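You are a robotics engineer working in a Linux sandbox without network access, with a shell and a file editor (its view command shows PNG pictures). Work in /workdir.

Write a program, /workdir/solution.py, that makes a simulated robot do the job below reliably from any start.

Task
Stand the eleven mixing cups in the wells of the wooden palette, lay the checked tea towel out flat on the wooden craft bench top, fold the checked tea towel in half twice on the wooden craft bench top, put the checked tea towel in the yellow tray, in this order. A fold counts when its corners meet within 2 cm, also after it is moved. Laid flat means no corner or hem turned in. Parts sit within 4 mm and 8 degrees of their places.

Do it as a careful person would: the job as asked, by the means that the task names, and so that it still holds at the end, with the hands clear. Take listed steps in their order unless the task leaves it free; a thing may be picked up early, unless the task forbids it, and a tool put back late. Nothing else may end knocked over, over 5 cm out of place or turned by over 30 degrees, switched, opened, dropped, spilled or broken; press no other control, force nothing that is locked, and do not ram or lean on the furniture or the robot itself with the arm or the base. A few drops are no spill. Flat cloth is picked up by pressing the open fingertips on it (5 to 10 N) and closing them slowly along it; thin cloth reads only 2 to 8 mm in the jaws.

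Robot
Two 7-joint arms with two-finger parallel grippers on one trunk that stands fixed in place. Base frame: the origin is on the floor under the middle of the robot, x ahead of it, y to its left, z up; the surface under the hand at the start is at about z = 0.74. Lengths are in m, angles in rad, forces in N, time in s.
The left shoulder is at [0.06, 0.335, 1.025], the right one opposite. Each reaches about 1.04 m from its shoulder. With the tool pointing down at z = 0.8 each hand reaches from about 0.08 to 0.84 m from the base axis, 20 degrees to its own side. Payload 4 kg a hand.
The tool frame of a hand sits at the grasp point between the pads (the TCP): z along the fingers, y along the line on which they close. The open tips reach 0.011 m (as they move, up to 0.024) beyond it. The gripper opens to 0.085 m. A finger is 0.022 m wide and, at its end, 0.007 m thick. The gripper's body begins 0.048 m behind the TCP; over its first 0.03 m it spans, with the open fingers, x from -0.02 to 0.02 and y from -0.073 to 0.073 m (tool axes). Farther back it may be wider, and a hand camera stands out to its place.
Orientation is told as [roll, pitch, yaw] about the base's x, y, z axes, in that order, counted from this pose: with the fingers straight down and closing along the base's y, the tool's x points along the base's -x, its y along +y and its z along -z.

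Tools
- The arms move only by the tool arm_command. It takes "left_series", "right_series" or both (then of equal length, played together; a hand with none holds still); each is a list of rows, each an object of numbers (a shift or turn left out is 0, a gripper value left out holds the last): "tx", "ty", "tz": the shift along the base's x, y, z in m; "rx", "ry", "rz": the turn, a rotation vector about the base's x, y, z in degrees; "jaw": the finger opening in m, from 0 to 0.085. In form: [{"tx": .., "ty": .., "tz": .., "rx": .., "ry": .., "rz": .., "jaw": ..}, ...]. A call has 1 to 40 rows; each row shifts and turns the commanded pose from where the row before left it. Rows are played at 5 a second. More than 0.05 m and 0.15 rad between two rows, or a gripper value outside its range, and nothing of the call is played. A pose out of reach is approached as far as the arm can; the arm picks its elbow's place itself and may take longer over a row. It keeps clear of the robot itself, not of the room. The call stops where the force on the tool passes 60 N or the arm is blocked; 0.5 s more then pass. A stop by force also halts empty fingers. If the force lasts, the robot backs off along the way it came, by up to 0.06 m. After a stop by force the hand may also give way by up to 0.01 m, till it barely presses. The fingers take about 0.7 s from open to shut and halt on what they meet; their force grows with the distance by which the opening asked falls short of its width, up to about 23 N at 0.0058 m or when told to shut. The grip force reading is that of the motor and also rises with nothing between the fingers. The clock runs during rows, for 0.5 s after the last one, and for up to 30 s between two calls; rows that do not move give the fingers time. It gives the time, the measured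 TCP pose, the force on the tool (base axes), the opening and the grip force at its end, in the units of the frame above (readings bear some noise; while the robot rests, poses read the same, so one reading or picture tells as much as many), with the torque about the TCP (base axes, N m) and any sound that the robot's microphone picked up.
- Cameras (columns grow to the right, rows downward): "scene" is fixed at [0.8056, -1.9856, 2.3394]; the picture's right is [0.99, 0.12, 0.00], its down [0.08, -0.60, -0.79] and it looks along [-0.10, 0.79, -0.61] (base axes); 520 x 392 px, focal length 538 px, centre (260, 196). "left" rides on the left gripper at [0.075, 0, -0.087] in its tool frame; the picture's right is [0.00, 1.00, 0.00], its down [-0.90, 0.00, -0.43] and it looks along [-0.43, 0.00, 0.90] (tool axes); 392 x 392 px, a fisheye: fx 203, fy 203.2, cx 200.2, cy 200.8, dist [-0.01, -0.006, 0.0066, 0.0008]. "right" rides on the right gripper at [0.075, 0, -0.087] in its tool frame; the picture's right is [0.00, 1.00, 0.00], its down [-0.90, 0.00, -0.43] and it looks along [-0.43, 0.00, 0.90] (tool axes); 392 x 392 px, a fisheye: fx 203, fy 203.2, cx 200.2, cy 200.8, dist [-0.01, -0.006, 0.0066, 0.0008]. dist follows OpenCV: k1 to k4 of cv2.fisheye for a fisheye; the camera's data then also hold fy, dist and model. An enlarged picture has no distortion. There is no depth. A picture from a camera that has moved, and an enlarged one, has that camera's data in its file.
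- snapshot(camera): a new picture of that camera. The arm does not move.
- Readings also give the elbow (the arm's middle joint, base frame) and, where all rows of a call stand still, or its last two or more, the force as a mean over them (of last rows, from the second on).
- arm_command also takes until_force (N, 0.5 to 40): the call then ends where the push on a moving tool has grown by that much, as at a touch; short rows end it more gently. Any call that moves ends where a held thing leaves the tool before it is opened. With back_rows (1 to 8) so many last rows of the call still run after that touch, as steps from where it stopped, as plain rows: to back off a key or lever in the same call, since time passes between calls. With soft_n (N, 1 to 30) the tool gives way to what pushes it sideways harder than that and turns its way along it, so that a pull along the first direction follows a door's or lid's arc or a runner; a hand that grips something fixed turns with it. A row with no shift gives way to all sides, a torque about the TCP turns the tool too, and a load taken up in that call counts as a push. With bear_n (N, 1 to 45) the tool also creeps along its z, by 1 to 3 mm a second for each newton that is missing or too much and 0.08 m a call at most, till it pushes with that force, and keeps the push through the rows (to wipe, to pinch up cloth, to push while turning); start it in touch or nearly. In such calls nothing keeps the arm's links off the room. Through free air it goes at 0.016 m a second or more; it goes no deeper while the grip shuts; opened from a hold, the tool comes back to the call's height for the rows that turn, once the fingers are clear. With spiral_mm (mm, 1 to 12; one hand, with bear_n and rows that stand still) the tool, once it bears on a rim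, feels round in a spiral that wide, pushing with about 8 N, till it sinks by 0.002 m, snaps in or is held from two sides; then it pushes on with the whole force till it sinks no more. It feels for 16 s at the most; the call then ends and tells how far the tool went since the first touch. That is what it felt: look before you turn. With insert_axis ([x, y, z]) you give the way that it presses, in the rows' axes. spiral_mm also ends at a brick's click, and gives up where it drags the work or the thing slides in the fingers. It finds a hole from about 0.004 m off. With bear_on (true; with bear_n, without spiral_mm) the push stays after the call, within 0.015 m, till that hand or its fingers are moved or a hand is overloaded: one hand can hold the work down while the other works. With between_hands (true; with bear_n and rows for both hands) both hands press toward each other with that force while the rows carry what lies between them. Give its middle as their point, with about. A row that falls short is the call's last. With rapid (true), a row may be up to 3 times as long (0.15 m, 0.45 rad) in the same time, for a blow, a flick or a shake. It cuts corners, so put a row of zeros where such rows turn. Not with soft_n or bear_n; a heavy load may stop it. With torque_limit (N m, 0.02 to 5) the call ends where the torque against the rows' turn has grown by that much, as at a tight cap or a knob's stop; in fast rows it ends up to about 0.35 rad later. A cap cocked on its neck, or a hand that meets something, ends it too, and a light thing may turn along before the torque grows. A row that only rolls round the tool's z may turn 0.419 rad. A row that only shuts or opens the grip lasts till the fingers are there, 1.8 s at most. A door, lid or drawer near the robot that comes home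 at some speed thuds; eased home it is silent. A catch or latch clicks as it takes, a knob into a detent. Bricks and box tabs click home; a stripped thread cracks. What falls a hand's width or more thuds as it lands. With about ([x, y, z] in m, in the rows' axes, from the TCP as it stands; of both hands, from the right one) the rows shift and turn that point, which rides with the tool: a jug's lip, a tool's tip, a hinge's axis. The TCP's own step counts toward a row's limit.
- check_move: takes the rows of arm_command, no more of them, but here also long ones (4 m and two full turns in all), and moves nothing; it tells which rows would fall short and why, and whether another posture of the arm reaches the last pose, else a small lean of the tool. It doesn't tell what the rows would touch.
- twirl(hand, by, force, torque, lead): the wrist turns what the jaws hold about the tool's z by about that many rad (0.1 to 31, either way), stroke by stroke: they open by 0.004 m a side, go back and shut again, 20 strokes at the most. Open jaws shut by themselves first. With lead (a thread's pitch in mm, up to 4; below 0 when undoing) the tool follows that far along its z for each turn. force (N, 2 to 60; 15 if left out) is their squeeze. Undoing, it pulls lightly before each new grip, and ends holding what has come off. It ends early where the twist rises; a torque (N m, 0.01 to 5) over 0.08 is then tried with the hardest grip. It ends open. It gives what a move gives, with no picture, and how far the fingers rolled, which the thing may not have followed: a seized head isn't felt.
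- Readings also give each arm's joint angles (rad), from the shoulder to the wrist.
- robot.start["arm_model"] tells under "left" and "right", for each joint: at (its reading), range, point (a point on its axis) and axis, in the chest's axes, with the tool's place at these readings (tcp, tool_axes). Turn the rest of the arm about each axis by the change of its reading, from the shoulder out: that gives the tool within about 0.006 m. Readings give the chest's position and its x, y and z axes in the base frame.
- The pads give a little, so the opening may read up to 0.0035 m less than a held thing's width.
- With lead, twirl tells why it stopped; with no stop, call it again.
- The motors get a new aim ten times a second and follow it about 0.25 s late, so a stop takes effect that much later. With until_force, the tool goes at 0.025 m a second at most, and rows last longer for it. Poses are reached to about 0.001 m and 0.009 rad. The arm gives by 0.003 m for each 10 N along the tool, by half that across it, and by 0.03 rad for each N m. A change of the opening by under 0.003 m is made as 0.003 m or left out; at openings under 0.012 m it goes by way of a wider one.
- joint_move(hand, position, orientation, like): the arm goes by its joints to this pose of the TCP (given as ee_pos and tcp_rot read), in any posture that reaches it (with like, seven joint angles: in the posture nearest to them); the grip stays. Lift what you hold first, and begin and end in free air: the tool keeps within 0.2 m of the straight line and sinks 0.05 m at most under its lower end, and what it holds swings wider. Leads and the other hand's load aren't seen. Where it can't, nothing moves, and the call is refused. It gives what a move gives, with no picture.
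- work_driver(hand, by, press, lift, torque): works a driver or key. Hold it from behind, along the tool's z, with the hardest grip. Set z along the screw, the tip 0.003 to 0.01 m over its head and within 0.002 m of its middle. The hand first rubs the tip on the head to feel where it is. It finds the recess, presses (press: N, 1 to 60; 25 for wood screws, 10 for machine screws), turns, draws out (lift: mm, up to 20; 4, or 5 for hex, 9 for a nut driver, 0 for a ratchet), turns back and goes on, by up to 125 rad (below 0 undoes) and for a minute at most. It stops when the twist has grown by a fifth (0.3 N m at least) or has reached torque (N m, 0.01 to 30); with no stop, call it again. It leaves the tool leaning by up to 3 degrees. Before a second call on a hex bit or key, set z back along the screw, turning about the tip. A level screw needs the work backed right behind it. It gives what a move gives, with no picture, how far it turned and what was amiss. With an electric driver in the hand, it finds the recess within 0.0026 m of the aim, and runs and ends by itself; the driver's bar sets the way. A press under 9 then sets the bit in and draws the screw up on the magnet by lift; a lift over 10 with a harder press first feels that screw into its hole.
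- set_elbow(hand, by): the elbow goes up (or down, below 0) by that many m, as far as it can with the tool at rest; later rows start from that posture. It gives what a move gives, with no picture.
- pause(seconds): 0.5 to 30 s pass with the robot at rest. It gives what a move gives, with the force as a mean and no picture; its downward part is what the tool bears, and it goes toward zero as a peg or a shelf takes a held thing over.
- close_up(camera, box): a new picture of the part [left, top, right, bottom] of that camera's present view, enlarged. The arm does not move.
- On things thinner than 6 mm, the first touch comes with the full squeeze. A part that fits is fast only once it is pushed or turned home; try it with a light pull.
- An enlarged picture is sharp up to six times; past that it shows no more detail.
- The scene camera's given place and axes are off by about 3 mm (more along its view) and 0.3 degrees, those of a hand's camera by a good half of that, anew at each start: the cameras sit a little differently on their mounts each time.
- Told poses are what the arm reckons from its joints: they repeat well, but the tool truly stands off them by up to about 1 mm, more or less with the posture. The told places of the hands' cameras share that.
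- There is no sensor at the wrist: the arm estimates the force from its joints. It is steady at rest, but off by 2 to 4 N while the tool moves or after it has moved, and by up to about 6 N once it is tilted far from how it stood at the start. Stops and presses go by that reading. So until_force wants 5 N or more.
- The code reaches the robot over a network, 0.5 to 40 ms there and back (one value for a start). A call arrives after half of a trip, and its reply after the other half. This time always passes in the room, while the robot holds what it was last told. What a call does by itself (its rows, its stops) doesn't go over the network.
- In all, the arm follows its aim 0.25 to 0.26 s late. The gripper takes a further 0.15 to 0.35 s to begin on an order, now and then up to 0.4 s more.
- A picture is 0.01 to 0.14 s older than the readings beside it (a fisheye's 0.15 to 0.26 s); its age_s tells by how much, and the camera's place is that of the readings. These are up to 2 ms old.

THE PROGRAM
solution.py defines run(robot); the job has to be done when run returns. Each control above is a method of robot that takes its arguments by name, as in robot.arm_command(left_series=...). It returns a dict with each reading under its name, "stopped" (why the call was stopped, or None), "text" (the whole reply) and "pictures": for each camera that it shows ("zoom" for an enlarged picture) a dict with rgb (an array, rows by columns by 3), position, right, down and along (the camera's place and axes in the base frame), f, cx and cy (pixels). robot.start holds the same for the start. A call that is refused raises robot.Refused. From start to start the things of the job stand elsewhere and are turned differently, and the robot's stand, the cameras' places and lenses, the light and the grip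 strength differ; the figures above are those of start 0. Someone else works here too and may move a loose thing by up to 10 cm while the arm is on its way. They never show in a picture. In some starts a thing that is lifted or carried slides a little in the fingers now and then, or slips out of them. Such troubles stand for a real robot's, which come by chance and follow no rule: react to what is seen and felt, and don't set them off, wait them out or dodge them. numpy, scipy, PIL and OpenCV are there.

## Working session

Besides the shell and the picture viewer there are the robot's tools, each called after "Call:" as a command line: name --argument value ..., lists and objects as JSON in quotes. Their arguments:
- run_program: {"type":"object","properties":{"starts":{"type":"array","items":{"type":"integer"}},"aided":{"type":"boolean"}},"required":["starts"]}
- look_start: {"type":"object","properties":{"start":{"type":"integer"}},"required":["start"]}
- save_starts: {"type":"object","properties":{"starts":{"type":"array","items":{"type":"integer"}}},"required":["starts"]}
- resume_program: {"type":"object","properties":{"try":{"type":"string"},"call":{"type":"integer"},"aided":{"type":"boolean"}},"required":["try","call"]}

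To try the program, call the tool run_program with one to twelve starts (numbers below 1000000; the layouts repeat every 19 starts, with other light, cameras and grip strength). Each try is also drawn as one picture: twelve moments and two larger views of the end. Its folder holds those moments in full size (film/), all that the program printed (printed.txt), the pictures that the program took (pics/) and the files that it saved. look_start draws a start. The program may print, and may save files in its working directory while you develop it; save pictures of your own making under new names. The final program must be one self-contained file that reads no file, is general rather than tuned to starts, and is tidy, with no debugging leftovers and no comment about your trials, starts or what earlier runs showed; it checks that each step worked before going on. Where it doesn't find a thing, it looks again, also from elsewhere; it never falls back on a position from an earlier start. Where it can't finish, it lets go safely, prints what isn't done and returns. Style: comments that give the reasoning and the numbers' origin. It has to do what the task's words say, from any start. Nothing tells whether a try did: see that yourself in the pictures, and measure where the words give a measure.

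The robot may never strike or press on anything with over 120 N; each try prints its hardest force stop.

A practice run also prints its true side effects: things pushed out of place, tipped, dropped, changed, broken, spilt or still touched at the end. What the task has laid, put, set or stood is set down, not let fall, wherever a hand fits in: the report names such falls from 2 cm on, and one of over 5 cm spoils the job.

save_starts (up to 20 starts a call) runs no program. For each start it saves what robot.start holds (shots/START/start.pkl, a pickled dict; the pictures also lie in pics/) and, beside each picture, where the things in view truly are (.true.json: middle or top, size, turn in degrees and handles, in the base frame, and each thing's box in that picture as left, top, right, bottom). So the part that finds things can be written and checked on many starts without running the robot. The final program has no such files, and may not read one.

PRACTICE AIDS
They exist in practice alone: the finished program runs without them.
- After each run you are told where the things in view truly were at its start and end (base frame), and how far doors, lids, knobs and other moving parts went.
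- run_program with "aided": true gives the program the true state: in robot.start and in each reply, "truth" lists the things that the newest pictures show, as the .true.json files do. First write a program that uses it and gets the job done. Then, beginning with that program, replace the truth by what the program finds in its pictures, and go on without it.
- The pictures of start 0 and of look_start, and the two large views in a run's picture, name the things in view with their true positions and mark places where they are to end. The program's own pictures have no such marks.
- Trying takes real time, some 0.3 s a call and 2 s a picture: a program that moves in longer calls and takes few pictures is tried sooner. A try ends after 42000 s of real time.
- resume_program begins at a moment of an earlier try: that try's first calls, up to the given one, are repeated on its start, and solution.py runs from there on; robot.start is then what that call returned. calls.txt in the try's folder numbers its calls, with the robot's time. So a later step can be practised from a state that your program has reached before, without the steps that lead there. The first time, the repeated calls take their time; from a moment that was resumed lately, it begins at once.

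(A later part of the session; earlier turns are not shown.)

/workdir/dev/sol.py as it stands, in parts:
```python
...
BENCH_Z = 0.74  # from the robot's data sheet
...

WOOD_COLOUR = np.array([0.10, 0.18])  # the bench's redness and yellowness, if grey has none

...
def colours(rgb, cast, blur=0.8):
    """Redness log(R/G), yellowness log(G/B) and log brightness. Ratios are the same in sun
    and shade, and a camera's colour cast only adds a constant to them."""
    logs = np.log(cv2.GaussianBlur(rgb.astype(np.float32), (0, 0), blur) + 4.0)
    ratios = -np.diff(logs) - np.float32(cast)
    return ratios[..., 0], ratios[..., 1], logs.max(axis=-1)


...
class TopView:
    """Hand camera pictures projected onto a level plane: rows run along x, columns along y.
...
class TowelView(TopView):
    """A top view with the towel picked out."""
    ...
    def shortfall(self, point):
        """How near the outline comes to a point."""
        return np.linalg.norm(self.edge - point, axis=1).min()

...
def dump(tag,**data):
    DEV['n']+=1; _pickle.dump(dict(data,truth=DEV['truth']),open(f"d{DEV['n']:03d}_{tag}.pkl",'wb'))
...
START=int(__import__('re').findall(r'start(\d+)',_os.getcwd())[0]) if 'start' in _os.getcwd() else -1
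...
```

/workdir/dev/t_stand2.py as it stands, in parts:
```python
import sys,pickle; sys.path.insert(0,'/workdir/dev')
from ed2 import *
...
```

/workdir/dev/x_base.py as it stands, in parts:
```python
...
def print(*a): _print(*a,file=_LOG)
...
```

```bash
cd /workdir; cat src/p5*
```

```text
# ----------------------------------------------------------------------------------------
# Standing the cups in the wells, with the right hand
# ----------------------------------------------------------------------------------------

CUP_OPENING = 0.048    # 7 mm to spare on either side of the rim
CUP_SQUEEZE = 0.02     # well under the cup's width, so that empty jaws read differently
CUP_RELEASE = 0.041    # no wider, for the neighbouring rims are only 18 mm away
# The pads close about a point 5 mm from the cup's centre towards its mouth, and the tips
# reach 7 mm past it. That keeps them 3 mm or more off the palette and the board.
GRIP_ON_AXIS = 0.005
GRIP_IN_TOOL = (0.0, 0.0, tip_length(2 * RIM_RADIUS) - 0.007)
LEAN_RANGE = -30, 60   # beyond these the camera or the gripper's body would touch the board


@dataclass
class CupGrip:
    cup: Cup
    heading: float
    lean: float
    righted: float = 0.0  # by how much its tilt is to be lessened

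    @property
    def pose(self):
        return tool_pose(self.cup.centre + GRIP_ON_AXIS * self.cup.axis, self.heading, self.lean,
                         offset=GRIP_IN_TOOL)

    @property
    def mouth_sign(self):
        """1 if the mouth points to the camera's side of the hand, else -1."""
        return 1 if abs(wrap(self.cup.towards - self.heading)) < 90 else -1

    def moved(self, xy, support_z, heading):
        """The same hold with the cup righted and resting somewhere else."""
        cup = Cup.resting(xy, support_z, self.cup.tilt - self.righted,
                          self.cup.towards + heading - self.heading)
        return CupGrip(cup, heading, self.lean + self.mouth_sign * self.righted)


def plan_grip(cup, others, palette):
    """The best way to take a cup. One that does not stand is taken across its axis, so that
    leaning the hand rights it; the last 25 degrees it tips upright by itself."""
    standing = cup.tilt == 0
    middle = azimuth("right", cup.centre)
    headings = range(-90, 91, 15) if standing else wrap(cup.towards + np.array([0, 180]), middle)
    options = []
    for heading, lean in itertools.product(headings, range(LEAN_RANGE[0], 35, 5)):
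        grip = CupGrip(cup, heading, lean)
        if abs(heading - middle) > 160 or not in_reach("right", grip.pose):
            continue
        swing = LEAN_RANGE[1] - lean if grip.mouth_sign > 0 else lean - LEAN_RANGE[0]
        # If it cannot be righted in one go, it is laid on its side on the board.
        grip.righted = min(swing, cup.tilt if cup.tilt - swing < 25 else max(cup.tilt - 90, 0))
        # The backs of the open fingers, which are up to 11 mm thick at the height of a rim.
        backs = np.array([(x, y) for x in (-0.011, 0, 0.011) for y in (-0.035, 0.035)])
        backs = cup.centre[:2] + backs @ [direction(heading), direction(heading + 90)]
        gaps = [np.linalg.norm(backs - other.centre[:2], axis=1).min() - RIM_RADIUS
                for other in others]
        if palette.outside(cup.centre) > 0:
            gaps.append(palette.outside(backs).min())
        crowding = max(0.0, 0.006 - min(gaps, default=1.0))
        cost = (cup.tilt - grip.righted + lean ** 2 / 40 + 0.02 * abs(heading) + 4000 * crowding)
        options.append((cost, grip))
    if not options:
        raise Trouble("a cup is out of reach")
    return min(options, key=lambda option: option[0])[1]


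def distance_to_way(points, start, end):
    along = unit(end - start)
    offsets = np.reshape(points, (-1, 2)) - start
    passed = np.clip(offsets @ along, 0, np.linalg.norm(end - start))
    return np.linalg.norm(offsets - np.outer(passed, along), axis=1)


class CupJob:
    def __init__(self, eyes):
        self.eyes, self.arms = eyes, eyes.arms
        self.board, view = find_board(eyes)
        self.edge_x = near_edge(view)
        self.palette = calibrate(eyes, palette_on(self.board, view))
        self.cups = []  # all that are known and not in the hand
        self.mistaken = 0  # how many proved not to be there, on a close look

    def from_well(self, xy):
        return np.linalg.norm(well_centres(self.palette) - xy[:2], axis=1).min()

    def support_z(self, xy):
        """A cup that stands beside an edge keeps a whole radius from it."""
        if self.palette.outside(xy) < BASE_RADIUS / 2:
            return WELL_FLOOR_Z if self.from_well(xy) < WELL_RADIUS else PALETTE_Z
        return BOARD_Z if self.board.outside(xy) < BASE_RADIUS / 2 else BENCH_Z

    def is_seated(self, cup):
        """A cup that has entered its well cannot jam; one that has not leans on the edge."""
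        return (cup.tilt == 0 and self.from_well(cup.centre) < 0.0035
                and abs(cup.centre[2] - CUP_HEIGHT / 2 - WELL_FLOOR_Z) < 0.003)

    @property
    def seated(self):
        return sum(map(self.is_seated, self.cups))

    def look_at(self, xy):
        """The cup at a point, or None. Its apparent size tells its distance only within 3 %, so
        an upright one is put on its support, along the line of sight to its rim."""
        near = at_height(xy, self.support_z(xy) + CUP_HEIGHT / 2)
        picture = self.eyes.close_up("right", xy - 0.04, xy + 0.04, near[2])
        dump('cup', pictures=[picture], guess=near)  # DEV
        cup = CupPicture(picture, near).cup_near(xy, self.support_z(xy))
        if cup is None or cup.centre[0] < self.edge_x - 0.003:
            return None
        eye, rim = picture["position"], cup.centre + CUP_HEIGHT / 2 * cup.axis
        support_z = self.support_z(cup.centre)
        # Seen from right above, the wall is hidden, and the tilt is known only within 12 degrees.
        upright = cup.tilt < (7 if unit(eye - rim)[2] < 0.95 else 15)
        if upright and rim[2] - CUP_HEIGHT - support_z < 0.03 * (eye[2] - rim[2]):
            return Cup.resting(along_ray(eye, rim, support_z + CUP_HEIGHT), support_z)
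        return Cup(cup.centre) if upright else cup

    def survey(self):
        """Find all the cups, if need be from several places round the board."""
        board, view = find_board(self.eyes, self.board.centre)
        if np.abs(board.corners - self.board.corners).max() > 0.008:  # somebody has moved it
            self.board = board
            self.palette, _ = fit_wells(self.eyes, palette_on(board, view), 0)
        begun, self.cups = bool(self.cups), []
        if begun:  # aslant, since from right above a cup that leans in its well may pass for upright
            spot = self.palette.centre - (0.15, 0)
            self.arms.move({"right": viewing_pose("right", spot, 0.25, -90)}, rapid=True)
            self.note_cups_at(well_centres(self.palette))
        for offset in ((-0.05, 0), (0, 0.18), (-0.18, 0.1), (-0.1, -0.18), (0.15, -0.1), (0.1, 0.35)):
            if len(self.cups) >= len(WELLS) + self.mistaken or self.seated == len(WELLS):
                break
            spot = board.centre + offset
            self.arms.move({"right": viewing_pose("right", spot, 0.38, -90)}, rapid=True)
            view = TopView([self.eyes.snapshot("right")], spot - 0.35, spot + 0.35, BENCH_Z, 0.0015)
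            dump('survey', pictures=[self.eyes.last['right'][0]], edge_x=self.edge_x)  # DEV
            self.note_cups_at(xy for xy in grey_spots(view, self.edge_x)
                              if board.outside(xy) < 0.08 + np.linalg.norm(offset))
        log('survey', len(self.cups), self.seated, [round(1000 * self.from_well(c.centre), 1) for c in self.cups if self.palette.outside(c.centre) < 0])  # DEV

    def note_cups_at(self, points):
        for xy in points:
            cup = self.look_at(xy) if self.room_at(xy) > 0.02 else None
            if cup and self.room_at(cup.centre) > 0.02:
                self.cups.append(cup)

    def room_at(self, xy):
        """The distance to the nearest cup's centre."""
        return min((np.linalg.norm(cup.centre[:2] - xy[:2]) for cup in self.cups), default=1.0)

    def holds_cup(self):
        return 0.024 < self.arms.opening("right") < 0.039

    def check_hold(self):
        if not self.holds_cup():
            raise Slipped("the hand holds no cup")

    def aim_at(self, cup):
        """Look from just above the grip until the cup is seen where the hand aims. Returns the
        grip, or None if no cup is there."""
        self.cups = [other for other in self.cups if other is not cup]
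        grip = plan_grip(cup, self.cups, self.palette)
        for _ in range(4):
            aimed = grip.pose
            self.arms.move({"right": shifted(aimed, z=0.055)}, jaw=0.06, rapid=True)
            cup = self.look_at(cup.centre[:2])
            if cup is None:
                return None
            grip = plan_grip(cup, self.cups, self.palette)
            if np.all(np.abs(grip.pose - aimed) < [0.006, 0.006, 0.006, 16, 6, 6]):
                break
        return grip

    def take(self, grip):
        log('take', grip); dev_true_cup(grip.cup)  # DEV
        self.arms.move({"right": shifted(grip.pose, z=0.035)}, jaw=CUP_OPENING)
        if not self.arms.move({"right": grip.pose}, until_force=10):
            raise Trouble("a finger met something on its way down to a cup")
        self.arms.set_jaws(["right"], 0.036, CUP_SQUEEZE)
        log('  holds', self.arms.opening('right'))  # DEV
        self.check_hold()

    def carry(self, grip, goal):
        """Bring the held cup to just above its goal, as low as the things on the way allow, so
        that it has not far to fall if it slips."""
        near = distance_to_way([cup.centre[:2] for cup in self.cups],
                               grip.cup.centre[:2], goal.cup.centre[:2]) < 0.048
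        tops = [cup.centre[2] + cup.height_above_support
                for cup in itertools.compress(self.cups, near)]
        height = max([PALETTE_Z, *tops]) + CUP_HEIGHT / 2 + (0.016 if grip.cup.tilt else 0.008)
        height = max(height, grip.cup.centre[2] + 0.014)
        up, over = (shifted(hold.pose, z=height - hold.cup.centre[2]) for hold in (grip, goal))
        self.arms.move({"right": up}, step=0.02)
        self.arms.move({"right": over}, step=0.03)
        self.check_hold()

    def let_go(self):
        self.arms.set_jaws(["right"], CUP_RELEASE)
        self.arms.shift(["right"], z=0.05, step=0.02)

    def stand_in_well(self, grip, well):
        goal = grip.moved(well, WELL_FLOOR_Z, 0.0)
        self.carry(grip, goal)
        self.arms.move({"right": goal.pose}, step=0.004, until_force=6)
        log('  inserted', self.arms.pose('right') - goal.pose, self.arms.force('right'))  # DEV
        if self.arms.pose("right")[2] > goal.pose[2] + 0.003:  # it bears on the well's edge
            self.arms.set_jaws(["right"], CUP_SQUEEZE, CUP_SQUEEZE, bear_n=6, spiral_mm=5)
            log('  spiral', self.arms.readings['text'][-300:], self.arms.pose('right') - goal.pose)  # DEV
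        self.let_go()
        cup = self.look_at(well)
        if not (cup and self.is_seated(cup)):
            raise Trouble("a cup did not go into its well")
        log('  seated', cup.centre[:2] - well); dev_true_cup(cup)  # DEV
        self.cups.append(cup)

    def set_on_board(self, grip):
        """At the spot with the most room around it."""
        steps = np.linspace(-0.5, 0.5, 25)
        spots = np.array(list(itertools.product(steps, steps))) * BOARD_SIZE
        spots = self.board.centre + spots @ self.board.axes
        room = [-self.board.outside(spots), self.palette.outside(spots),
                [self.room_at(spot) - RIM_RADIUS for spot in spots]]
        goal = grip.moved(spots[np.argmax(np.min(room, axis=0))], BOARD_Z, -90.0)
        self.carry(grip, goal)
        self.arms.move({"right": goal.pose}, step=0.004, until_force=6)
        log('  set down', goal, self.arms.pose('right') - goal.pose, self.arms.force('right'))  # DEV
        self.let_go()
        self.cups.append(goal.cup if goal.cup.tilt > 45 else Cup(goal.cup.centre))

    def free_hand(self):
        """After a failed step: a cup that is still held is set down where it is."""
        if self.holds_cup():
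            depth = self.arms.pose("right")[2] - BENCH_Z - CUP_HEIGHT
            self.arms.shift(["right"], z=-depth, step=0.005, until_force=8)
            self.arms.set_jaws(["right"], CUP_RELEASE)
        if self.arms.pose("right")[2] < BENCH_Z + 0.12:
            self.arms.shift(["right"], z=0.06, step=0.02)

    def fill_wells(self):
        """The far wells first and the nearest cups first, so that the way stays clear. Cups that
        have fallen over come last, when there is room to right them on the board. Returns
        whether any had to be moved."""
        moved = False
        for _ in range(3 * len(WELLS)):
            loose = [cup for cup in self.cups if not self.is_seated(cup)]
            if not loose or self.seated == len(WELLS):
                break
            grip = self.aim_at(min(loose, key=lambda cup: self.palette.outside(cup.centre)
                                   + (self.board.outside(cup.centre) > 0)))
            if grip is None:
                log('MISTAKEN')  # DEV
                self.mistaken += 1
            elif self.is_seated(grip.cup):  # the closer look counts
                self.cups.append(grip.cup)
            else:
                moved = True
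                self.take(grip)
                free = [well for well in well_centres(self.palette) if self.room_at(well) > 0.045]
                if grip.cup.tilt == 0 and free:
                    self.stand_in_well(grip, max(free, key=lambda well: well[0] - 0.1 * well[1]))
                else:
                    self.set_on_board(grip)
        return moved

    def do(self):
        """Until all cups are seen in their wells, with none moved since."""
        for _ in range(15):
            try:
                self.free_hand()
                self.survey()
                if not self.fill_wells() and self.seated == len(WELLS):
                    self.free_hand()
                    return
            except Trouble as trouble:
                report(trouble)
        self.free_hand()
        raise Trouble(f"only {self.seated} cups are seen in their wells")
```

```bash
cd /workdir; ls -ld --time-style=full-iso runs/085_start76[014] runs/085_start764/pics; ls runs/085_start764/pics | tail -14; cat runs/085_start764/pics/$(ls runs/085_start764/pics | tail -2 | head -1) | tr -d ' \n' | cut -c1-500; echo; cat runs/085_start764/pics/004_right.json | tr -d ' \n' | cut -c1-600; echo; cat > dev/looks.py <<'EOF'
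# rebuild the towel looks of a final-build try from its pictures: python3 dev/looks.py RUN START
import sys,glob,json,os,pickle; sys.path.insert(0,'/workdir/dev')
import sol as so; from sol import *
so.log=lambda *a:None
run,st=sys.argv[1:3]; d=f'/workdir/runs/{run}_start{st}'
calls=[l.split() for l in open(d+'/calls.txt')]; names=[c[3] for c in calls]; T=[float(c[1]) for c in calls]
F=sorted([f for f in glob.glob(d+'/pics/*.json') if not os.path.basename(f).startswith('000')],key=lambda f:int(os.path.basename(f).split('_')[0]))
shots=[i for i,n in enumerate(names) if n in('snapshot','close_up')]
print(len(F),len(shots))
def load(f):
    j=json.load(open(f)); p=dict(j); p['rgb']=cv2.imread(f[:-5]+'.png')[...,::-1]
    for k in('position','right','down','along'): p[k]=np.array(p[k])
    return p
P=dict(zip(shots,F)); cast={}
for i in shots[:2]:
    p=load(P[i]); p['cast']=np.zeros(2); x,y=p['position'][:2]-[0.075,0]
    v=TopView([p],(x-0.05,y-0.4),(x+0.4,y+0.4),BENCH_Z,0.004); w=v.seen&(v.redness>0)&(v.yellowness>0.1)&(v.yellowness<0.45)
    cast['left' if 'left' in P[i] else 'right']=np.median([v.redness[w],v.yellowness[w]],axis=1)-WOOD_COLOUR
out=[]
for i in shots:
    if names[i:i+5]==['snapshot']+['close_up']*4 and (i+5>=len(names) or names[i+5]!='close_up') and T[i]>200:
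        hand='left' if 'left' in P[i] else 'right'; ps=[dict(load(P[i+k]),cast=cast[hand]) for k in range(5)]
        try:
            v=TowelView(ps[:1],(0.2,-0.45),(1.0,0.5),float(sys.argv[3])); low,high=v.edge.min(0)-0.025,v.edge.max(0)+0.025
            v=TowelView(ps,low,high,float(sys.argv[3]))
        except Exception as e: print(i+1,T[i],'no',e); continue
        out.append((i+1,T[i],v))
tiles=[]
for k,(c,t,v) in enumerate(out):
    s=f'{c:4d} {t:5.0f}s share {v.share:.2f}'
    try:
        if v.share>0.9: s+=' misfits '+' '.join(f'{q.misfit:.2f}/{1000*v.shortfall(q.point):.0f}' for q in v.outer_corners)
        else: s+=f' real {sum(q.real for q in v.corners)}'
    except Exception as e: s+=str(e)
    print(s)
    im=cv2.resize(v.rgb[::-1,::-1,::-1],None,fx=0.36,fy=0.36,interpolation=cv2.INTER_AREA)[:190,:190]; t_=np.zeros((190,190,3),np.uint8); t_[:im.shape[0],:im.shape[1]]=im
    for col,th in(((0,0,0),3),((255,255,255),1)): cv2.putText(t_,f'{c} {v.share:.2f}',(2,184),0,0.45,col,th)
    tiles.append(t_)
while len(tiles)%10: tiles.append(tiles[0]*0)
cv2.imwrite(f'/workdir/view/looks_{st}.jpg',np.vstack([np.hstack(tiles[i:i+10]) for i in range(0,len(tiles),10)]))
for c,t,v in out:
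    for k in ('redness','yellowness','brightness'): delattr(v,k)
pickle.dump(out,open(f'/tmp/looks_{st}.pkl','wb'))
EOF
(timeout 200 python3 dev/looks.py 085 764 0.345 > /tmp/l764.txt 2>&1 &  timeout 200 python3 dev/looks.py 085 767 0.295 > /tmp/l767.txt 2>&1; wait); cat /tmp/l764.txt
```

```text
drwxr-xr-x 4 agent agent  4096 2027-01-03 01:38:28.688847246 +0000 runs/085_start760
drwxr-xr-x 4 agent agent  4096 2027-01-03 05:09:28.837238683 +0000 runs/085_start761
drwxr-xr-x 4 agent agent  4096 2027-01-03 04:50:52.805204177 +0000 runs/085_start764
drwxr-xr-x 2 agent agent 45056 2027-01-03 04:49:26.190619274 +0000 runs/085_start764/pics
980_zoom.json
980_zoom.png
989_right.json
989_right.png
990_zoom.json
990_zoom.png
991_zoom.json
991_zoom.png
992_zoom.json
992_zoom.png
993_zoom.json
993_zoom.png
997_zoom.json
997_zoom.png
{"position":[0.4016,-0.1959,0.9906],"right":[1.0,-0.0007,0.0012],"down":[-0.0011,-0.905,0.4253],"along":[0.0008,-0.4253,-0.905],"f":311.5,"cx":199.2,"cy":379.7,"age_s":0.188}

{"position":[0.4952,-0.3339,1.1674],"right":[0.0005,-1.0,0.0032],"down":[-0.9027,0.0009,0.4304],"along":[-0.4304,-0.003,-0.9027],"f":203.0,"cx":200.2,"cy":200.8,"fy":203.2,"dist":[-0.01,-0.006,0.0066,0.0008],"model":"fisheye","age_s":0.186}

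676 676
 254   313s share 0.33 real 0
 270   334s share 0.34 real 0
 285   364s share 0.27 real 0
 303   393s share 0.58 real 1
 319   418s share 0.78 real 2
 332   431s share 0.97 misfits 0.09/3 0.08/3 0.07/2 0.10/2
 349   459s share 0.92 misfits 0.32/0 0.08/3 0.06/1 0.32/1
 362   471s share 1.03 misfits 0.12/3 0.07/3 0.06/2 0.08/2
 391   524s share 0.54 real 2
 402   535s share 0.54 real 2
 418   561s share 0.48 real 0
 433   586s share 0.30 real 0
 451   615s share 0.48 real 0
 466   644s share 0.46 real 1
 484   680s share 0.55 real 0
 499   709s share 0.39 real 0
 523   751s share 0.53 real 0
 538   781s share 0.38 real 0
 556   818s share 0.53 real 1
 574   849s share 0.76 real 1
 587   863s share 1.00 misfits 0.12/0 0.33/0 0.14/3 0.51/1
 605   893s share 0.85 real 1
 619   906s share 1.01 misfits 0.42/0 0.08/1 0.31/0 0.20/2
 632   918s share 1.02 misfits 0.37/0 0.10/1 0.32/1 0.15/2
 648   944s share 0.90 misfits 0.48/0 0.14/1 0.26/1 0.48/1
 661   956s share 1.02 misfits 0.28/1 0.10/1 0.32/0 0.12/2
 674   969s share 1.02 misfits 0.28/1 0.09/0 0.31/0 0.11/2
 690   996s share 0.88 real 1
 704  1009s share 1.02 misfits 0.42/0 0.09/1 0.28/1 0.13/3
 717  1022s share 1.02 misfits 0.22/0 0.11/1 0.35/0 0.11/2
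 733  1047s share 0.88 real 1
 746  1058s share 1.02 misfits 0.29/1 0.09/2 0.34/0 0.11/3
 759  1071s share 1.03 misfits 0.27/0 0.09/1 0.33/0 0.10/3
 775  1098s share 0.89 real 1
 789  1113s share 1.02 misfits 0.41/1 0.08/1 0.30/0 0.14/4
 802  1126s share 1.03 misfits 0.23/0 0.10/1 0.33/1 0.11/3
 818  1152s share 0.89 real 1
 831  1163s share 1.03 misfits 0.30/0 0.10/1 0.33/1 0.11/3
 844  1176s share 1.03 misfits 0.25/0 0.11/2 0.33/1 0.11/3
 860  1204s share 0.88 real 1
 873  1217s share 1.02 misfits 0.41/1 0.09/2 0.29/1 0.13/3
 886  1230s share 1.03 misfits 0.24/1 0.11/1 0.33/1 0.10/3
 899  1242s share 1.03 misfits 0.41/0 0.08/1 0.25/0 0.11/3
 915  1266s share 0.89 real 1
 928  1277s share 1.03 misfits 0.32/0 0.10/1 0.33/1 0.11/4
 956  1326s share 0.53 real 3
 982  1374s share 0.28 real 1
 996  1386s share 0.27 real 1
1011  1415s share 0.36 real 0
1035  1455s share 0.48 real 0
1050  1479s share 0.30 real 0
1074  1520s share 0.52 real 0
1089  1549s share 0.43 real 0
1107  1576s share 0.31 real 0
1122  1603s share 0.45 real 0
1146  1644s share 0.83 real 1
1162  1658s share 0.99 misfits 0.32/0 0.21/3 0.21/0 0.12/3
1187  1696s share 0.77 real 1
1200  1708s share 0.84 real 1
1218  1742s share 0.72 real 0
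1233  1774s share 0.32 real 1
1257  1816s share 0.56 real 0
1272  1840s share 0.34 real 0
1296  1883s share 0.51 real 1
1314  1915s share 0.47 real 0
1329  1943s share 0.35 real 0
1347  1978s share 0.51 real 1
1362  2007s share 0.28 real 0
1380  2038s share 0.51 real 2
1395  2068s share 0.40 real 0
1419  2108s share 0.56 real 0
1434  2138s share 0.39 real 0
1458  2184s share 0.53 real 1
1473  2211s share 0.47 real 1
1491  2243s share 0.86 real 1
1505  2258s share 0.89 real 1
1521  2285s share 0.91 misfits 0.37/1 0.15/5 0.15/3 0.40/0
1534  2298s share 1.01 misfits 0.09/1 0.12/4 0.14/3 0.14/3
1547  2311s share 1.01 misfits 0.10/2 0.12/4 0.13/3 0.13/3
1566  2345s share 0.83 real 1
1580  2359s share 1.02 misfits 0.11/3 0.11/5 0.12/3 0.12/3
1594  2372s share 1.02 misfits 0.12/3 0.08/2 0.12/4 0.12/4
1607  2384s share 1.01 misfits 0.09/2 0.07/2 0.13/3 0.13/3
1626  2418s share 0.89 real 1
1640  2432s share 1.03 misfits 0.13/3 0.07/2 0.15/4 0.15/4
1653  2444s share 1.02 misfits 0.09/2 0.06/2 0.13/4 0.13/4
1672  2477s share 0.93 misfits 0.11/2 0.24/0 0.26/0 0.84/0
1686  2492s share 1.03 misfits 0.07/2 0.09/2 0.12/3 0.12/3
1699  2504s share 1.02 misfits 0.07/2 0.08/2 0.13/3 0.13/3
1718  2537s share 0.93 misfits 0.09/2 0.23/0 0.26/1 0.26/1
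1732  2551s share 1.03 misfits 0.09/3 0.09/2 0.11/3 0.11/3
1745  2564s share 1.02 misfits 0.08/2 0.08/2 0.12/3 0.12/3
1764  2599s share 0.92 misfits 0.09/3 0.27/0 0.33/1 0.33/1
1778  2612s share 1.03 misfits 0.09/3 0.08/2 0.12/3 0.12/3
1791  2624s share 1.02 misfits 0.08/1 0.09/2 0.14/3 0.14/3
1810  2658s share 0.93 misfits 0.10/2 0.25/0 0.28/1 0.28/1
1824  2671s share 1.03 misfits 0.07/2 0.08/2 0.13/3 0.28/0
1837  2684s share 1.01 misfits 0.07/2 0.08/2 0.14/2 0.14/2
1858  2717s share 0.91 misfits 0.10/3 0.30/0 0.35/0 0.35/0
1872  2730s share 1.03 misfits 0.09/3 0.08/2 0.12/2 0.12/2
1885  2741s share 1.02 misfits 0.08/2 0.08/2 0.12/2 0.12/2
1904  2775s share 0.92 misfits 0.08/2 0.27/0 0.36/1 0.36/1
1917  2788s share 1.03 misfits 0.06/2 0.08/2 0.12/2 0.12/2
1930  2801s share 1.03 misfits 0.06/2 0.08/2 0.12/2 0.12/2
1949  2835s share 0.93 misfits 0.09/3 0.27/0 0.26/0 0.70/0
1963  2848s share 1.03 misfits 0.06/2 0.08/2 0.11/2 0.11/2
1976  2860s share 1.03 misfits 0.06/2 0.07/2 0.11/1 0.11/1
1995  2894s share 0.92 misfits 0.09/3 0.31/0 0.33/0 0.33/0
2009  2907s share 1.03 misfits 0.07/2 0.09/2 0.09/2 0.09/2
2022  2921s share 1.02 misfits 0.07/2 0.09/2 0.11/2 0.11/2
2041  2953s share 0.93 misfits 0.07/2 0.26/0 0.30/0 0.71/0
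2055  2967s share 1.03 misfits 0.09/3 0.09/2 0.11/2 0.11/2
2068  2981s share 1.03 misfits 0.07/2 0.09/2 0.14/2 0.14/2
```

View /workdir/view/looks_764.jpg

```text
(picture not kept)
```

```bash
cd /workdir; (timeout 200 python3 dev/looks.py 085 761 0.345 > /tmp/l761.txt 2>&1 &  timeout 200 python3 dev/looks.py 085 769 0.245 > /tmp/l769.txt 2>&1; wait); cat /tmp/l767.txt | cut -c1-70
```

```text
594 594
 305   426s share 0.32 real 0
 320   454s share 0.13 real 0
 331   467s share 0.23 real 0
 346   495s share 0.45 real 0
 370   535s share 0.47 real 0
 385   565s share 0.32 real 0
 407   604s share 0.42 real 2
 422   633s share 0.41 real 1
 444   668s share 0.42 real 0
 459   700s share 0.39 real 0
 477   737s share 0.56 real 0
 492   763s share 0.34 real 0
 516   798s share 0.53 real 2
 532   824s share 0.74 real 1
 548   856s share 0.86 real 3
 562   870s share 0.99 misfits 0.16/1 0.08/1 0.21/1 0.10/3
 575   883s share 0.98 misfits 0.15/1 0.08/2 0.23/1 0.12/4
 594   917s share 0.86 real 2
 608   930s share 1.00 misfits 0.15/1 0.09/4 0.19/3 0.09/2
 636   984s share 0.52 real 4
 661  1030s share 0.27 real 1
 675  1043s share 0.26 real 1
 690  1072s share 0.17 real 0
 701  1086s share 0.32 real 0
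 716  1117s share 0.42 real 0
 734  1155s share 0.54 real 0
 749  1185s share 0.36 real 0
 767  1220s share 0.52 real 1
 782  1244s share 0.28 real 0
 800  1280s share 0.47 real 1
 818  1312s share 0.77 real 0
 833  1337s share 0.47 real 0
 851  1368s share 0.52 real 1
 869  1398s share 0.80 real 2
 882  1410s share 0.93 misfits 0.11/1 0.08/3 0.12/2 0.21/6
 898  1436s share 0.87 real 1
 912  1450s share 1.00 misfits 0.14/2 0.16/2 0.09/3 0.40/0
 925  1463s share 1.00 misfits 0.12/1 0.13/2 0.10/2 0.42/0
 944  1498s share 0.86 real 1
 958  1512s share 1.00 misfits 0.14/1 0.17/2 0.13/3 0.37/0
 971  1525s share 1.00 misfits 0.11/1 0.12/2 0.14/3 0.38/1
 992  1558s share 0.87 real 1
1006  1572s share 1.00 misfits 0.15/1 0.13/3 0.12/2 0.35/0
1019  1585s share 1.01 misfits 0.09/1 0.12/3 0.15/3 0.37/1
1038  1616s share 0.89 real 1
1052  1629s share 1.01 misfits 0.12/2 0.10/2 0.15/3 0.35/0
1065  1641s share 1.01 misfits 0.10/1 0.11/2 0.16/2 0.36/0
1086  1674s share 0.89 real 1
1100  1688s share 1.01 misfits 0.11/2 0.11/2 0.14/4 0.35/0
1113  1700s share 1.01 misfits 0.10/2 0.14/2 0.15/3 0.37/1
1132  1734s share 0.89 real 1
1146  1747s share 1.01 misfits 0.10/1 0.11/3 0.15/4 0.35/0
1159  1758s share 1.01 misfits 0.09/1 0.11/2 0.16/5 0.36/0
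1180  1792s share 0.90 real 1
1194  1805s share 1.01 misfits 0.10/1 0.11/2 0.15/4 0.35/0
1207  1817s share 1.01 misfits 0.09/1 0.13/3 0.16/4 0.36/1
1226  1851s share 0.90 real 1
1240  1864s share 1.02 misfits 0.09/1 0.12/3 0.15/4 0.35/0
1253  1875s share 1.01 misfits 0.09/2 0.15/3 0.15/4 0.37/0
1274  1909s share 0.88 real 1
1288  1922s share 1.01 misfits 0.12/2 0.10/3 0.14/4 0.35/0
1317  1981s share 0.53 real 3
1342  2029s share 0.27 real 2
1356  2041s share 0.27 real 1
1372  2070s share 0.09 real 0
1383  2087s share 0.22 real 0
1398  2115s share 0.32 real 0
1416  2153s share 0.53 real 1
1432  2178s share 0.85 real 2
1445  2190s share 1.00 misfits 0.20/7 0.14/6 0.07/2 0.18/4
1466  2210s share 1.00 misfits 0.10/4 0.09/5 0.07/2 0.18/4
1494  2255s share 0.52 real 4
1520  2303s share 0.27 real 0
1534  2317s share 0.26 real 0
1550  2344s share 0.14 real 1
1561  2361s share 0.19 real 0
1576  2389s share 0.18 real 0
1587  2403s share 0.25 real 0
1602  2430s share 0.42 real 1
1626  2472s share 0.54 real 1
1642  2497s share 0.56 real 1
1657  2525s share 0.39 real 0
1681  2568s share 0.53 real 0
1696  2593s share 0.34 real 0
1714  2630s share 0.54 real 0
1729  2660s share 0.35 real 0
1753  2697s share 0.49 real 0
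1768  2728s share 0.39 real 0
1792  2770s share 0.52 real 0
1807  2797s share 0.39 real 0
1831  2841s share 0.53 real 0
1846  2871s share 0.36 real 0
1868  2913s share 0.35 real 0
1883  2942s share 0.34 real 0
1901  2973s share 0.53 real 2
```

View /workdir/view/looks_767.jpg

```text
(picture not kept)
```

```bash
cd /workdir; (timeout 100 python3 dev/looks.py 085 762 0.295 > /tmp/l762.txt 2>&1 &  timeout 100 python3 dev/looks.py 085 763 0.345 > /tmp/l763.txt 2>&1; wait); python3 - <<'EOF'
import re
L=[l.split() for l in open('runs/085_start771/calls.txt')]
print(' '.join(f"{l[0]}:{l[1]}{l[3][0] if l[3]!='set_elbow' else 'E'}" for l in L[150:290]))
EOF
cat src/p4*
```

```text
151:166.2c 152:167.0c 153:167.8c 154:168.6c 155:169.3c 156:174.1a 157:175.3p 158:175.4c 159:177.8a 160:179.7a 161:181.2a 162:182.9a 163:187.2a 164:190.1a 165:191.2a 166:192.3a 167:194.7E 168:199.0a 169:200.3p 170:200.3c 171:201.7a 172:203.6a 173:205.2a 174:206.1a 175:207.4a 176:208.9a 177:209.9a 178:211.0a 179:212.2p 180:212.2c 181:214.2E 182:217.6a 183:218.8p 184:218.8c 185:221.1a 186:223.0a 187:224.3a 188:225.2a 189:228.1a 190:230.1a 191:231.5a 192:232.6a 193:234.9E 194:239.2a 195:240.4p 196:240.5c 197:241.9a 198:243.8a 199:245.5a 200:246.4a 201:248.2a 202:249.7a 203:250.8a 204:252.1a 205:253.3p 206:253.4c 207:255.5a 208:256.7p 209:256.7c 210:258.9a 211:260.8a 212:262.3a 213:263.3a 214:265.2a 215:266.7a 216:267.9a 217:269.0a 218:270.2p 219:270.2c 220:272.4a 221:273.6p 222:273.6c 223:275.8a 224:277.7a 225:279.2a 226:280.2a 227:282.1a 228:283.6a 229:284.9a 230:286.1a 231:287.3p 232:287.3c 233:289.2a 234:290.5p 235:290.5c 236:292.6a 237:294.6a 238:296.1a 239:297.0a 240:298.9a 241:300.5a 242:301.9a 243:303.0a 244:304.2p 245:304.3c 246:306.4a 247:307.6p 248:307.6c 249:309.8a 250:311.7a 251:313.6a 252:314.5a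 253:316.6a 254:318.1a 255:319.2a 256:320.4a 257:321.6p 258:321.6c 259:323.1a 260:324.7a 261:326.0p 262:326.0s 263:328.8a 264:330.0p 265:330.0c 266:331.0c 267:331.1c 268:331.2c 269:331.4c 270:331.5c 271:331.7c 272:331.8c 273:331.9c 274:332.0c 275:332.2c 276:333.2a 277:334.4p 278:334.5s 279:334.7c 280:337.5a 281:338.7p 282:338.7s 283:340.7a 284:341.9p 285:341.9s 286:343.6a 287:344.8p 288:344.8s 289:345.0c 290:345.8c
# ----------------------------------------------------------------------------------------
# Seeing the palette and the cups. All sizes were measured in top views.
# ----------------------------------------------------------------------------------------

PALETTE_SIZE, PALETTE_Z = (0.21, 0.148), BOARD_Z + 0.014
WELL_RADIUS, WELL_FLOOR_Z = 0.017, PALETTE_Z - 0.009
# Three staggered rows, along the palette's long and short side.
WELLS = np.array([(0.052 * (i - (count - 1) / 2), 0.048 * row)
                  for row, count in ((-1, 4), (0, 3), (1, 4)) for i in range(count)])
CUP_HEIGHT, RIM_RADIUS, MOUTH_RADIUS, BASE_RADIUS, CHAMFER = 0.026, 0.017, 0.01475, 0.0155, 0.002
CIRCLE = direction(np.arange(0, 360, 7.5)).T
GREY = 0.1  # a cup's colour lies within 0.04 of grey, the wood's and the board's 0.2 from it


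@dataclass
class Cup:
    centre: np.ndarray
    tilt: float = 0.0     # 0 standing, 90 lying, 180 upside down
    towards: float = 0.0  # the bearing of its mouth

    @classmethod
    def resting(cls, xy, support_z, tilt=0.0, towards=0.0):
        cup = cls(at_height(xy, support_z), tilt, towards)
        cup.centre[2] += cup.height_above_support
        return cup

    @property
    def axis(self):
        up, level = direction(self.tilt)
        return at_height(level * direction(self.towards), up)

    @property
    def height_above_support(self):
        """Of its centre."""
        up, level = np.abs(direction(self.tilt))
        return CUP_HEIGHT / 2 * up + BASE_RADIUS * level

    def ring(self, radius, height):
        """A circle round its axis, at this height above its base."""
        level = at_height(direction(self.towards + 90), 0.0)
        return (self.centre + (height - CUP_HEIGHT / 2) * self.axis
                + radius * CIRCLE @ [np.cross(level, self.axis), level])


class CupPicture:
    """A close-up in which a cup is known by its edges. Its colours tell little: it is glossy,
    and mirrors the board or the wood."""

    def __init__(self, picture, near):
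        self.picture = picture
        self.scale = picture["f"] / camera_coordinates(picture, near)[2]  # pixels a metre
        redness, yellowness, brightness = colours(picture["rgb"], picture["cast"], self.scale / 4000)
        self.layers = np.dstack([2 * redness, 2 * yellowness, brightness])

    def steps_across(self, points, gap, shifts):
        """The change of colour from inside to outside, all round the outline of these points."""
        hull = cv2.convexHull(np.float32(project(self.picture, points)))[:, 0]
        hull = np.vstack([hull, hull[:1]])
        passed = np.cumsum([0, *np.linalg.norm(np.diff(hull, axis=0), axis=1)])
        marks = np.linspace(0, passed[-1], 81)
        marks = np.transpose([np.interp(marks, passed, coordinate) for coordinate in hull.T])
        outward = np.diff(marks, axis=0)[:, ::-1] * [1, -1] * (gap * self.scale * 80 / passed[-1])
        middles = (marks[1:] + marks[:-1]) / 2 + shifts[:, None]
        inner, outer = (cv2.remap(self.layers, np.float32(middles + step), None, cv2.INTER_LINEAR,
                                  borderMode=cv2.BORDER_REPLICATE) for step in (-outward, outward))
        return outer - inner

    def likeness(self, cup, gap, shifts=((0.0, 0.0, 0.0),)):
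        """For each shift of the cup, the part of its outline that shows. If its mouth faces the
        camera, a bright rim adds to that, and the lack of one counts against it."""
        shifts = project(self.picture, cup.centre + shifts) - project(self.picture, cup.centre)
        body = np.vstack([cup.ring(RIM_RADIUS, CUP_HEIGHT), cup.ring(BASE_RADIUS, CHAMFER),
                          cup.ring(BASE_RADIUS - CHAMFER, 0.0)])
        outline = np.tanh(np.linalg.norm(self.steps_across(body, gap, shifts), axis=-1) / 0.35)
        mouth = cup.ring(MOUTH_RADIUS, CUP_HEIGHT)
        facing = unit(self.picture["position"] - mouth.mean(axis=0)) @ cup.axis
        rim = np.tanh(self.steps_across(mouth, gap, shifts)[..., 2] / 0.25) - 0.25
        return outline.mean(axis=1) + np.clip(3 * facing, 0, 1) * rim.mean(axis=1)

    def is_grey(self, cup):
        pixels = np.float32([project(self.picture, cup.ring(0.006, CUP_HEIGHT - 0.006))])
        colour = np.median(cv2.remap(self.layers, pixels, None, cv2.INTER_LINEAR)[0], axis=0)
        return np.linalg.norm(colour[:2] / 2) < GREY

    def best_match(self, guesses):
        """The cup that best fits the picture within 18 mm of one of these, and its likeness."""
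        def posed(fit):
            return Cup(fit[:3], min(np.linalg.norm(fit[3:]), 180), bearing(fit[3:]))

        steps = np.arange(-0.018, 0.019, 0.0015)
        shifts = at_height(list(itertools.product(steps, steps)), 0.0)
        rough = []
        for cup in guesses:
            scores = self.likeness(cup, 0.0012, shifts)
            rough.append((scores.max(), *cup.centre + shifts[scores.argmax()],
                          *cup.tilt * direction(cup.towards)))
        matches = []
        for fit in np.array(sorted(rough)[-5:])[:, 1:]:
            for gap in (0.001, 0.0004):
                fit = climb(lambda fit, gap=gap: self.likeness(posed(fit), gap)[0], fit,
                            gap * np.array([1, 1, 3, 6000, 6000]))
            cup = posed(fit)
            matches.append((cup, self.likeness(cup, 0.0006)[0] * self.is_grey(cup)))
        return max(matches, key=lambda match: match[1])

    def cup_near(self, xy, support_z):
        """The cup near a point, however it stands or lies; None if there is none. A real one has
        a likeness of 1.1 or more if its mouth shows, and else of 0.8, or 0.65 from afar."""
        guesses = [Cup.resting(xy, support_z, tilt, towards)
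                   for tilt, step in ((0, 360), (30, 30), (88, 15), (180, 360))
                   for towards in range(0, 360, step)]
        cup, likeness = self.best_match(guesses[:1])
        if likeness < 1.2 or cup.tilt > 10:
            cup, likeness = self.best_match(guesses)
        log('    fit', np.round(xy, 3), cup, round(likeness, 2))  # DEV
        return cup if likeness > (0.6 if self.picture["position"][2] > support_z + 0.25 else 0.7) else None


def well_centres(palette):
    return palette.centre + WELLS @ palette.axes


def fit_wells(eyes, guess, heading):
    """The palette's pose from the shaded edges of its empty wells, and by how much the camera
    is lower than told, which makes them look too large."""
    eyes.arms.move({"right": viewing_pose("right", guess.centre, 0.22, heading)}, rapid=True)
    low, high = guess.centre - 0.11, guess.centre + 0.11
    pictures = [eyes.snapshot("right"), *eyes.tiles("right", low, high, PALETTE_Z)]
    view = TopView(pictures, low, high, PALETTE_Z, 0.0005)
    shade = cv2.GaussianBlur(view.brightness, (0, 0), 0.0006 / view.cell)
    empty = WELLS[view.sample(view.yellowness, well_centres(guess)) > GREY]
    if not empty.size:
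        return guess, 0.0

    def contrast(fit, gap):
        centres = fit[:2] + fit[3] * empty @ Rectangle(fit[:2], fit[2], PALETTE_SIZE).axes
        inner, outer = (view.sample(shade, centres[:, None] + (fit[3] * WELL_RADIUS + d) * CIRCLE)
                        for d in (-gap, gap))
        return np.tanh((outer - inner) / 0.15).mean()

    fit = np.array([*guess.centre, guess.angle, 1.0])
    for gap in (0.005, 0.001):
        fit = climb(lambda fit, gap=gap: contrast(fit, gap), fit, [gap, gap, 400 * gap, 5 * gap])
    log('wells', len(empty), fit, contrast(fit, 0.001))  # DEV
    if contrast(fit, 0.001) < 0.4:
        raise Trouble("the palette's wells were not found")
    return Rectangle(fit[:2], fit[2], PALETTE_SIZE), (view.eye[2] - PALETTE_Z) * (1 - 1 / fit[3])


def palette_on(board, view):
    """Roughly: the largest patch of wood on the green board."""
    wood = (board.outside(view.xy) < -0.006) & (view.redness > 0.09) & (view.yellowness > 0.12)
    patch = largest_part(closed(opened(wood, 0.003 / view.cell), 0.02 / view.cell))
    if view.area(patch) < 0.5 * np.prod(PALETTE_SIZE):
        raise Trouble("the palette was not found")
    return Rectangle.around(view.at_level(view.outline(patch), PALETTE_Z))


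def calibrate(eyes, guess):
    """Find how the right camera sits on its mount, which may be off by more than a cup's
    1.5 mm of play in its well, and return the palette's pose. Seen from opposite headings, the
    palette is displaced by that error in opposite ways."""
    (first, second), lower = zip(*(fit_wells(eyes, guess, heading) for heading in (90, -90)))
    error = at_height((second.centre - first.centre) / 2, np.mean(lower))
    eyes.mount_error["right"] += error @ tool_axes(eyes.arms.pose("right"))
    log('mount error', eyes.mount_error["right"])  # DEV
    return Rectangle((first.centre + second.centre) / 2, (first.angle + second.angle) / 2,
                     PALETTE_SIZE)


def grey_spots(view, edge_x):
    """Where there may be cups: the middles of small pale patches that show whole. Patches with
    red in them belong to the towel. Beyond the bench's edge, only what outshines the floor counts."""
    inside = view.xy[..., 0] - edge_x
    beyond = view.seen & (inside > -0.025) & (inside < 0.003)
    if beyond.any():
        beyond &= view.brightness > np.median(view.brightness[beyond]) + 0.3
    pale = view.seen & (view.yellowness < GREY) & (view.redness > -GREY) & ((inside >= 0.003) | beyond)
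    labels, count = ndimage.label(opened(pale, 0.0045 / view.cell))
    cut_off = set(labels[ndimage.binary_dilation(~view.seen, iterations=2)])
    spots = []
    for patch in (labels == label for label in range(1, count + 1) if label not in cut_off):
        if view.area(patch) < 0.006 and view.redness[patch].max() < 0.3:
            depth = ndimage.distance_transform_edt(patch) * view.cell
            while depth.max() > 0.0055:
                spots.append(view.xy.reshape(-1, 2)[depth.argmax()])
                depth[np.linalg.norm(view.xy - spots[-1], axis=-1) < 0.028] = 0
    return [view.at_level(spot, BOARD_Z + CUP_HEIGHT / 2) for spot in spots]
```

View /workdir/view/looks_761.jpg

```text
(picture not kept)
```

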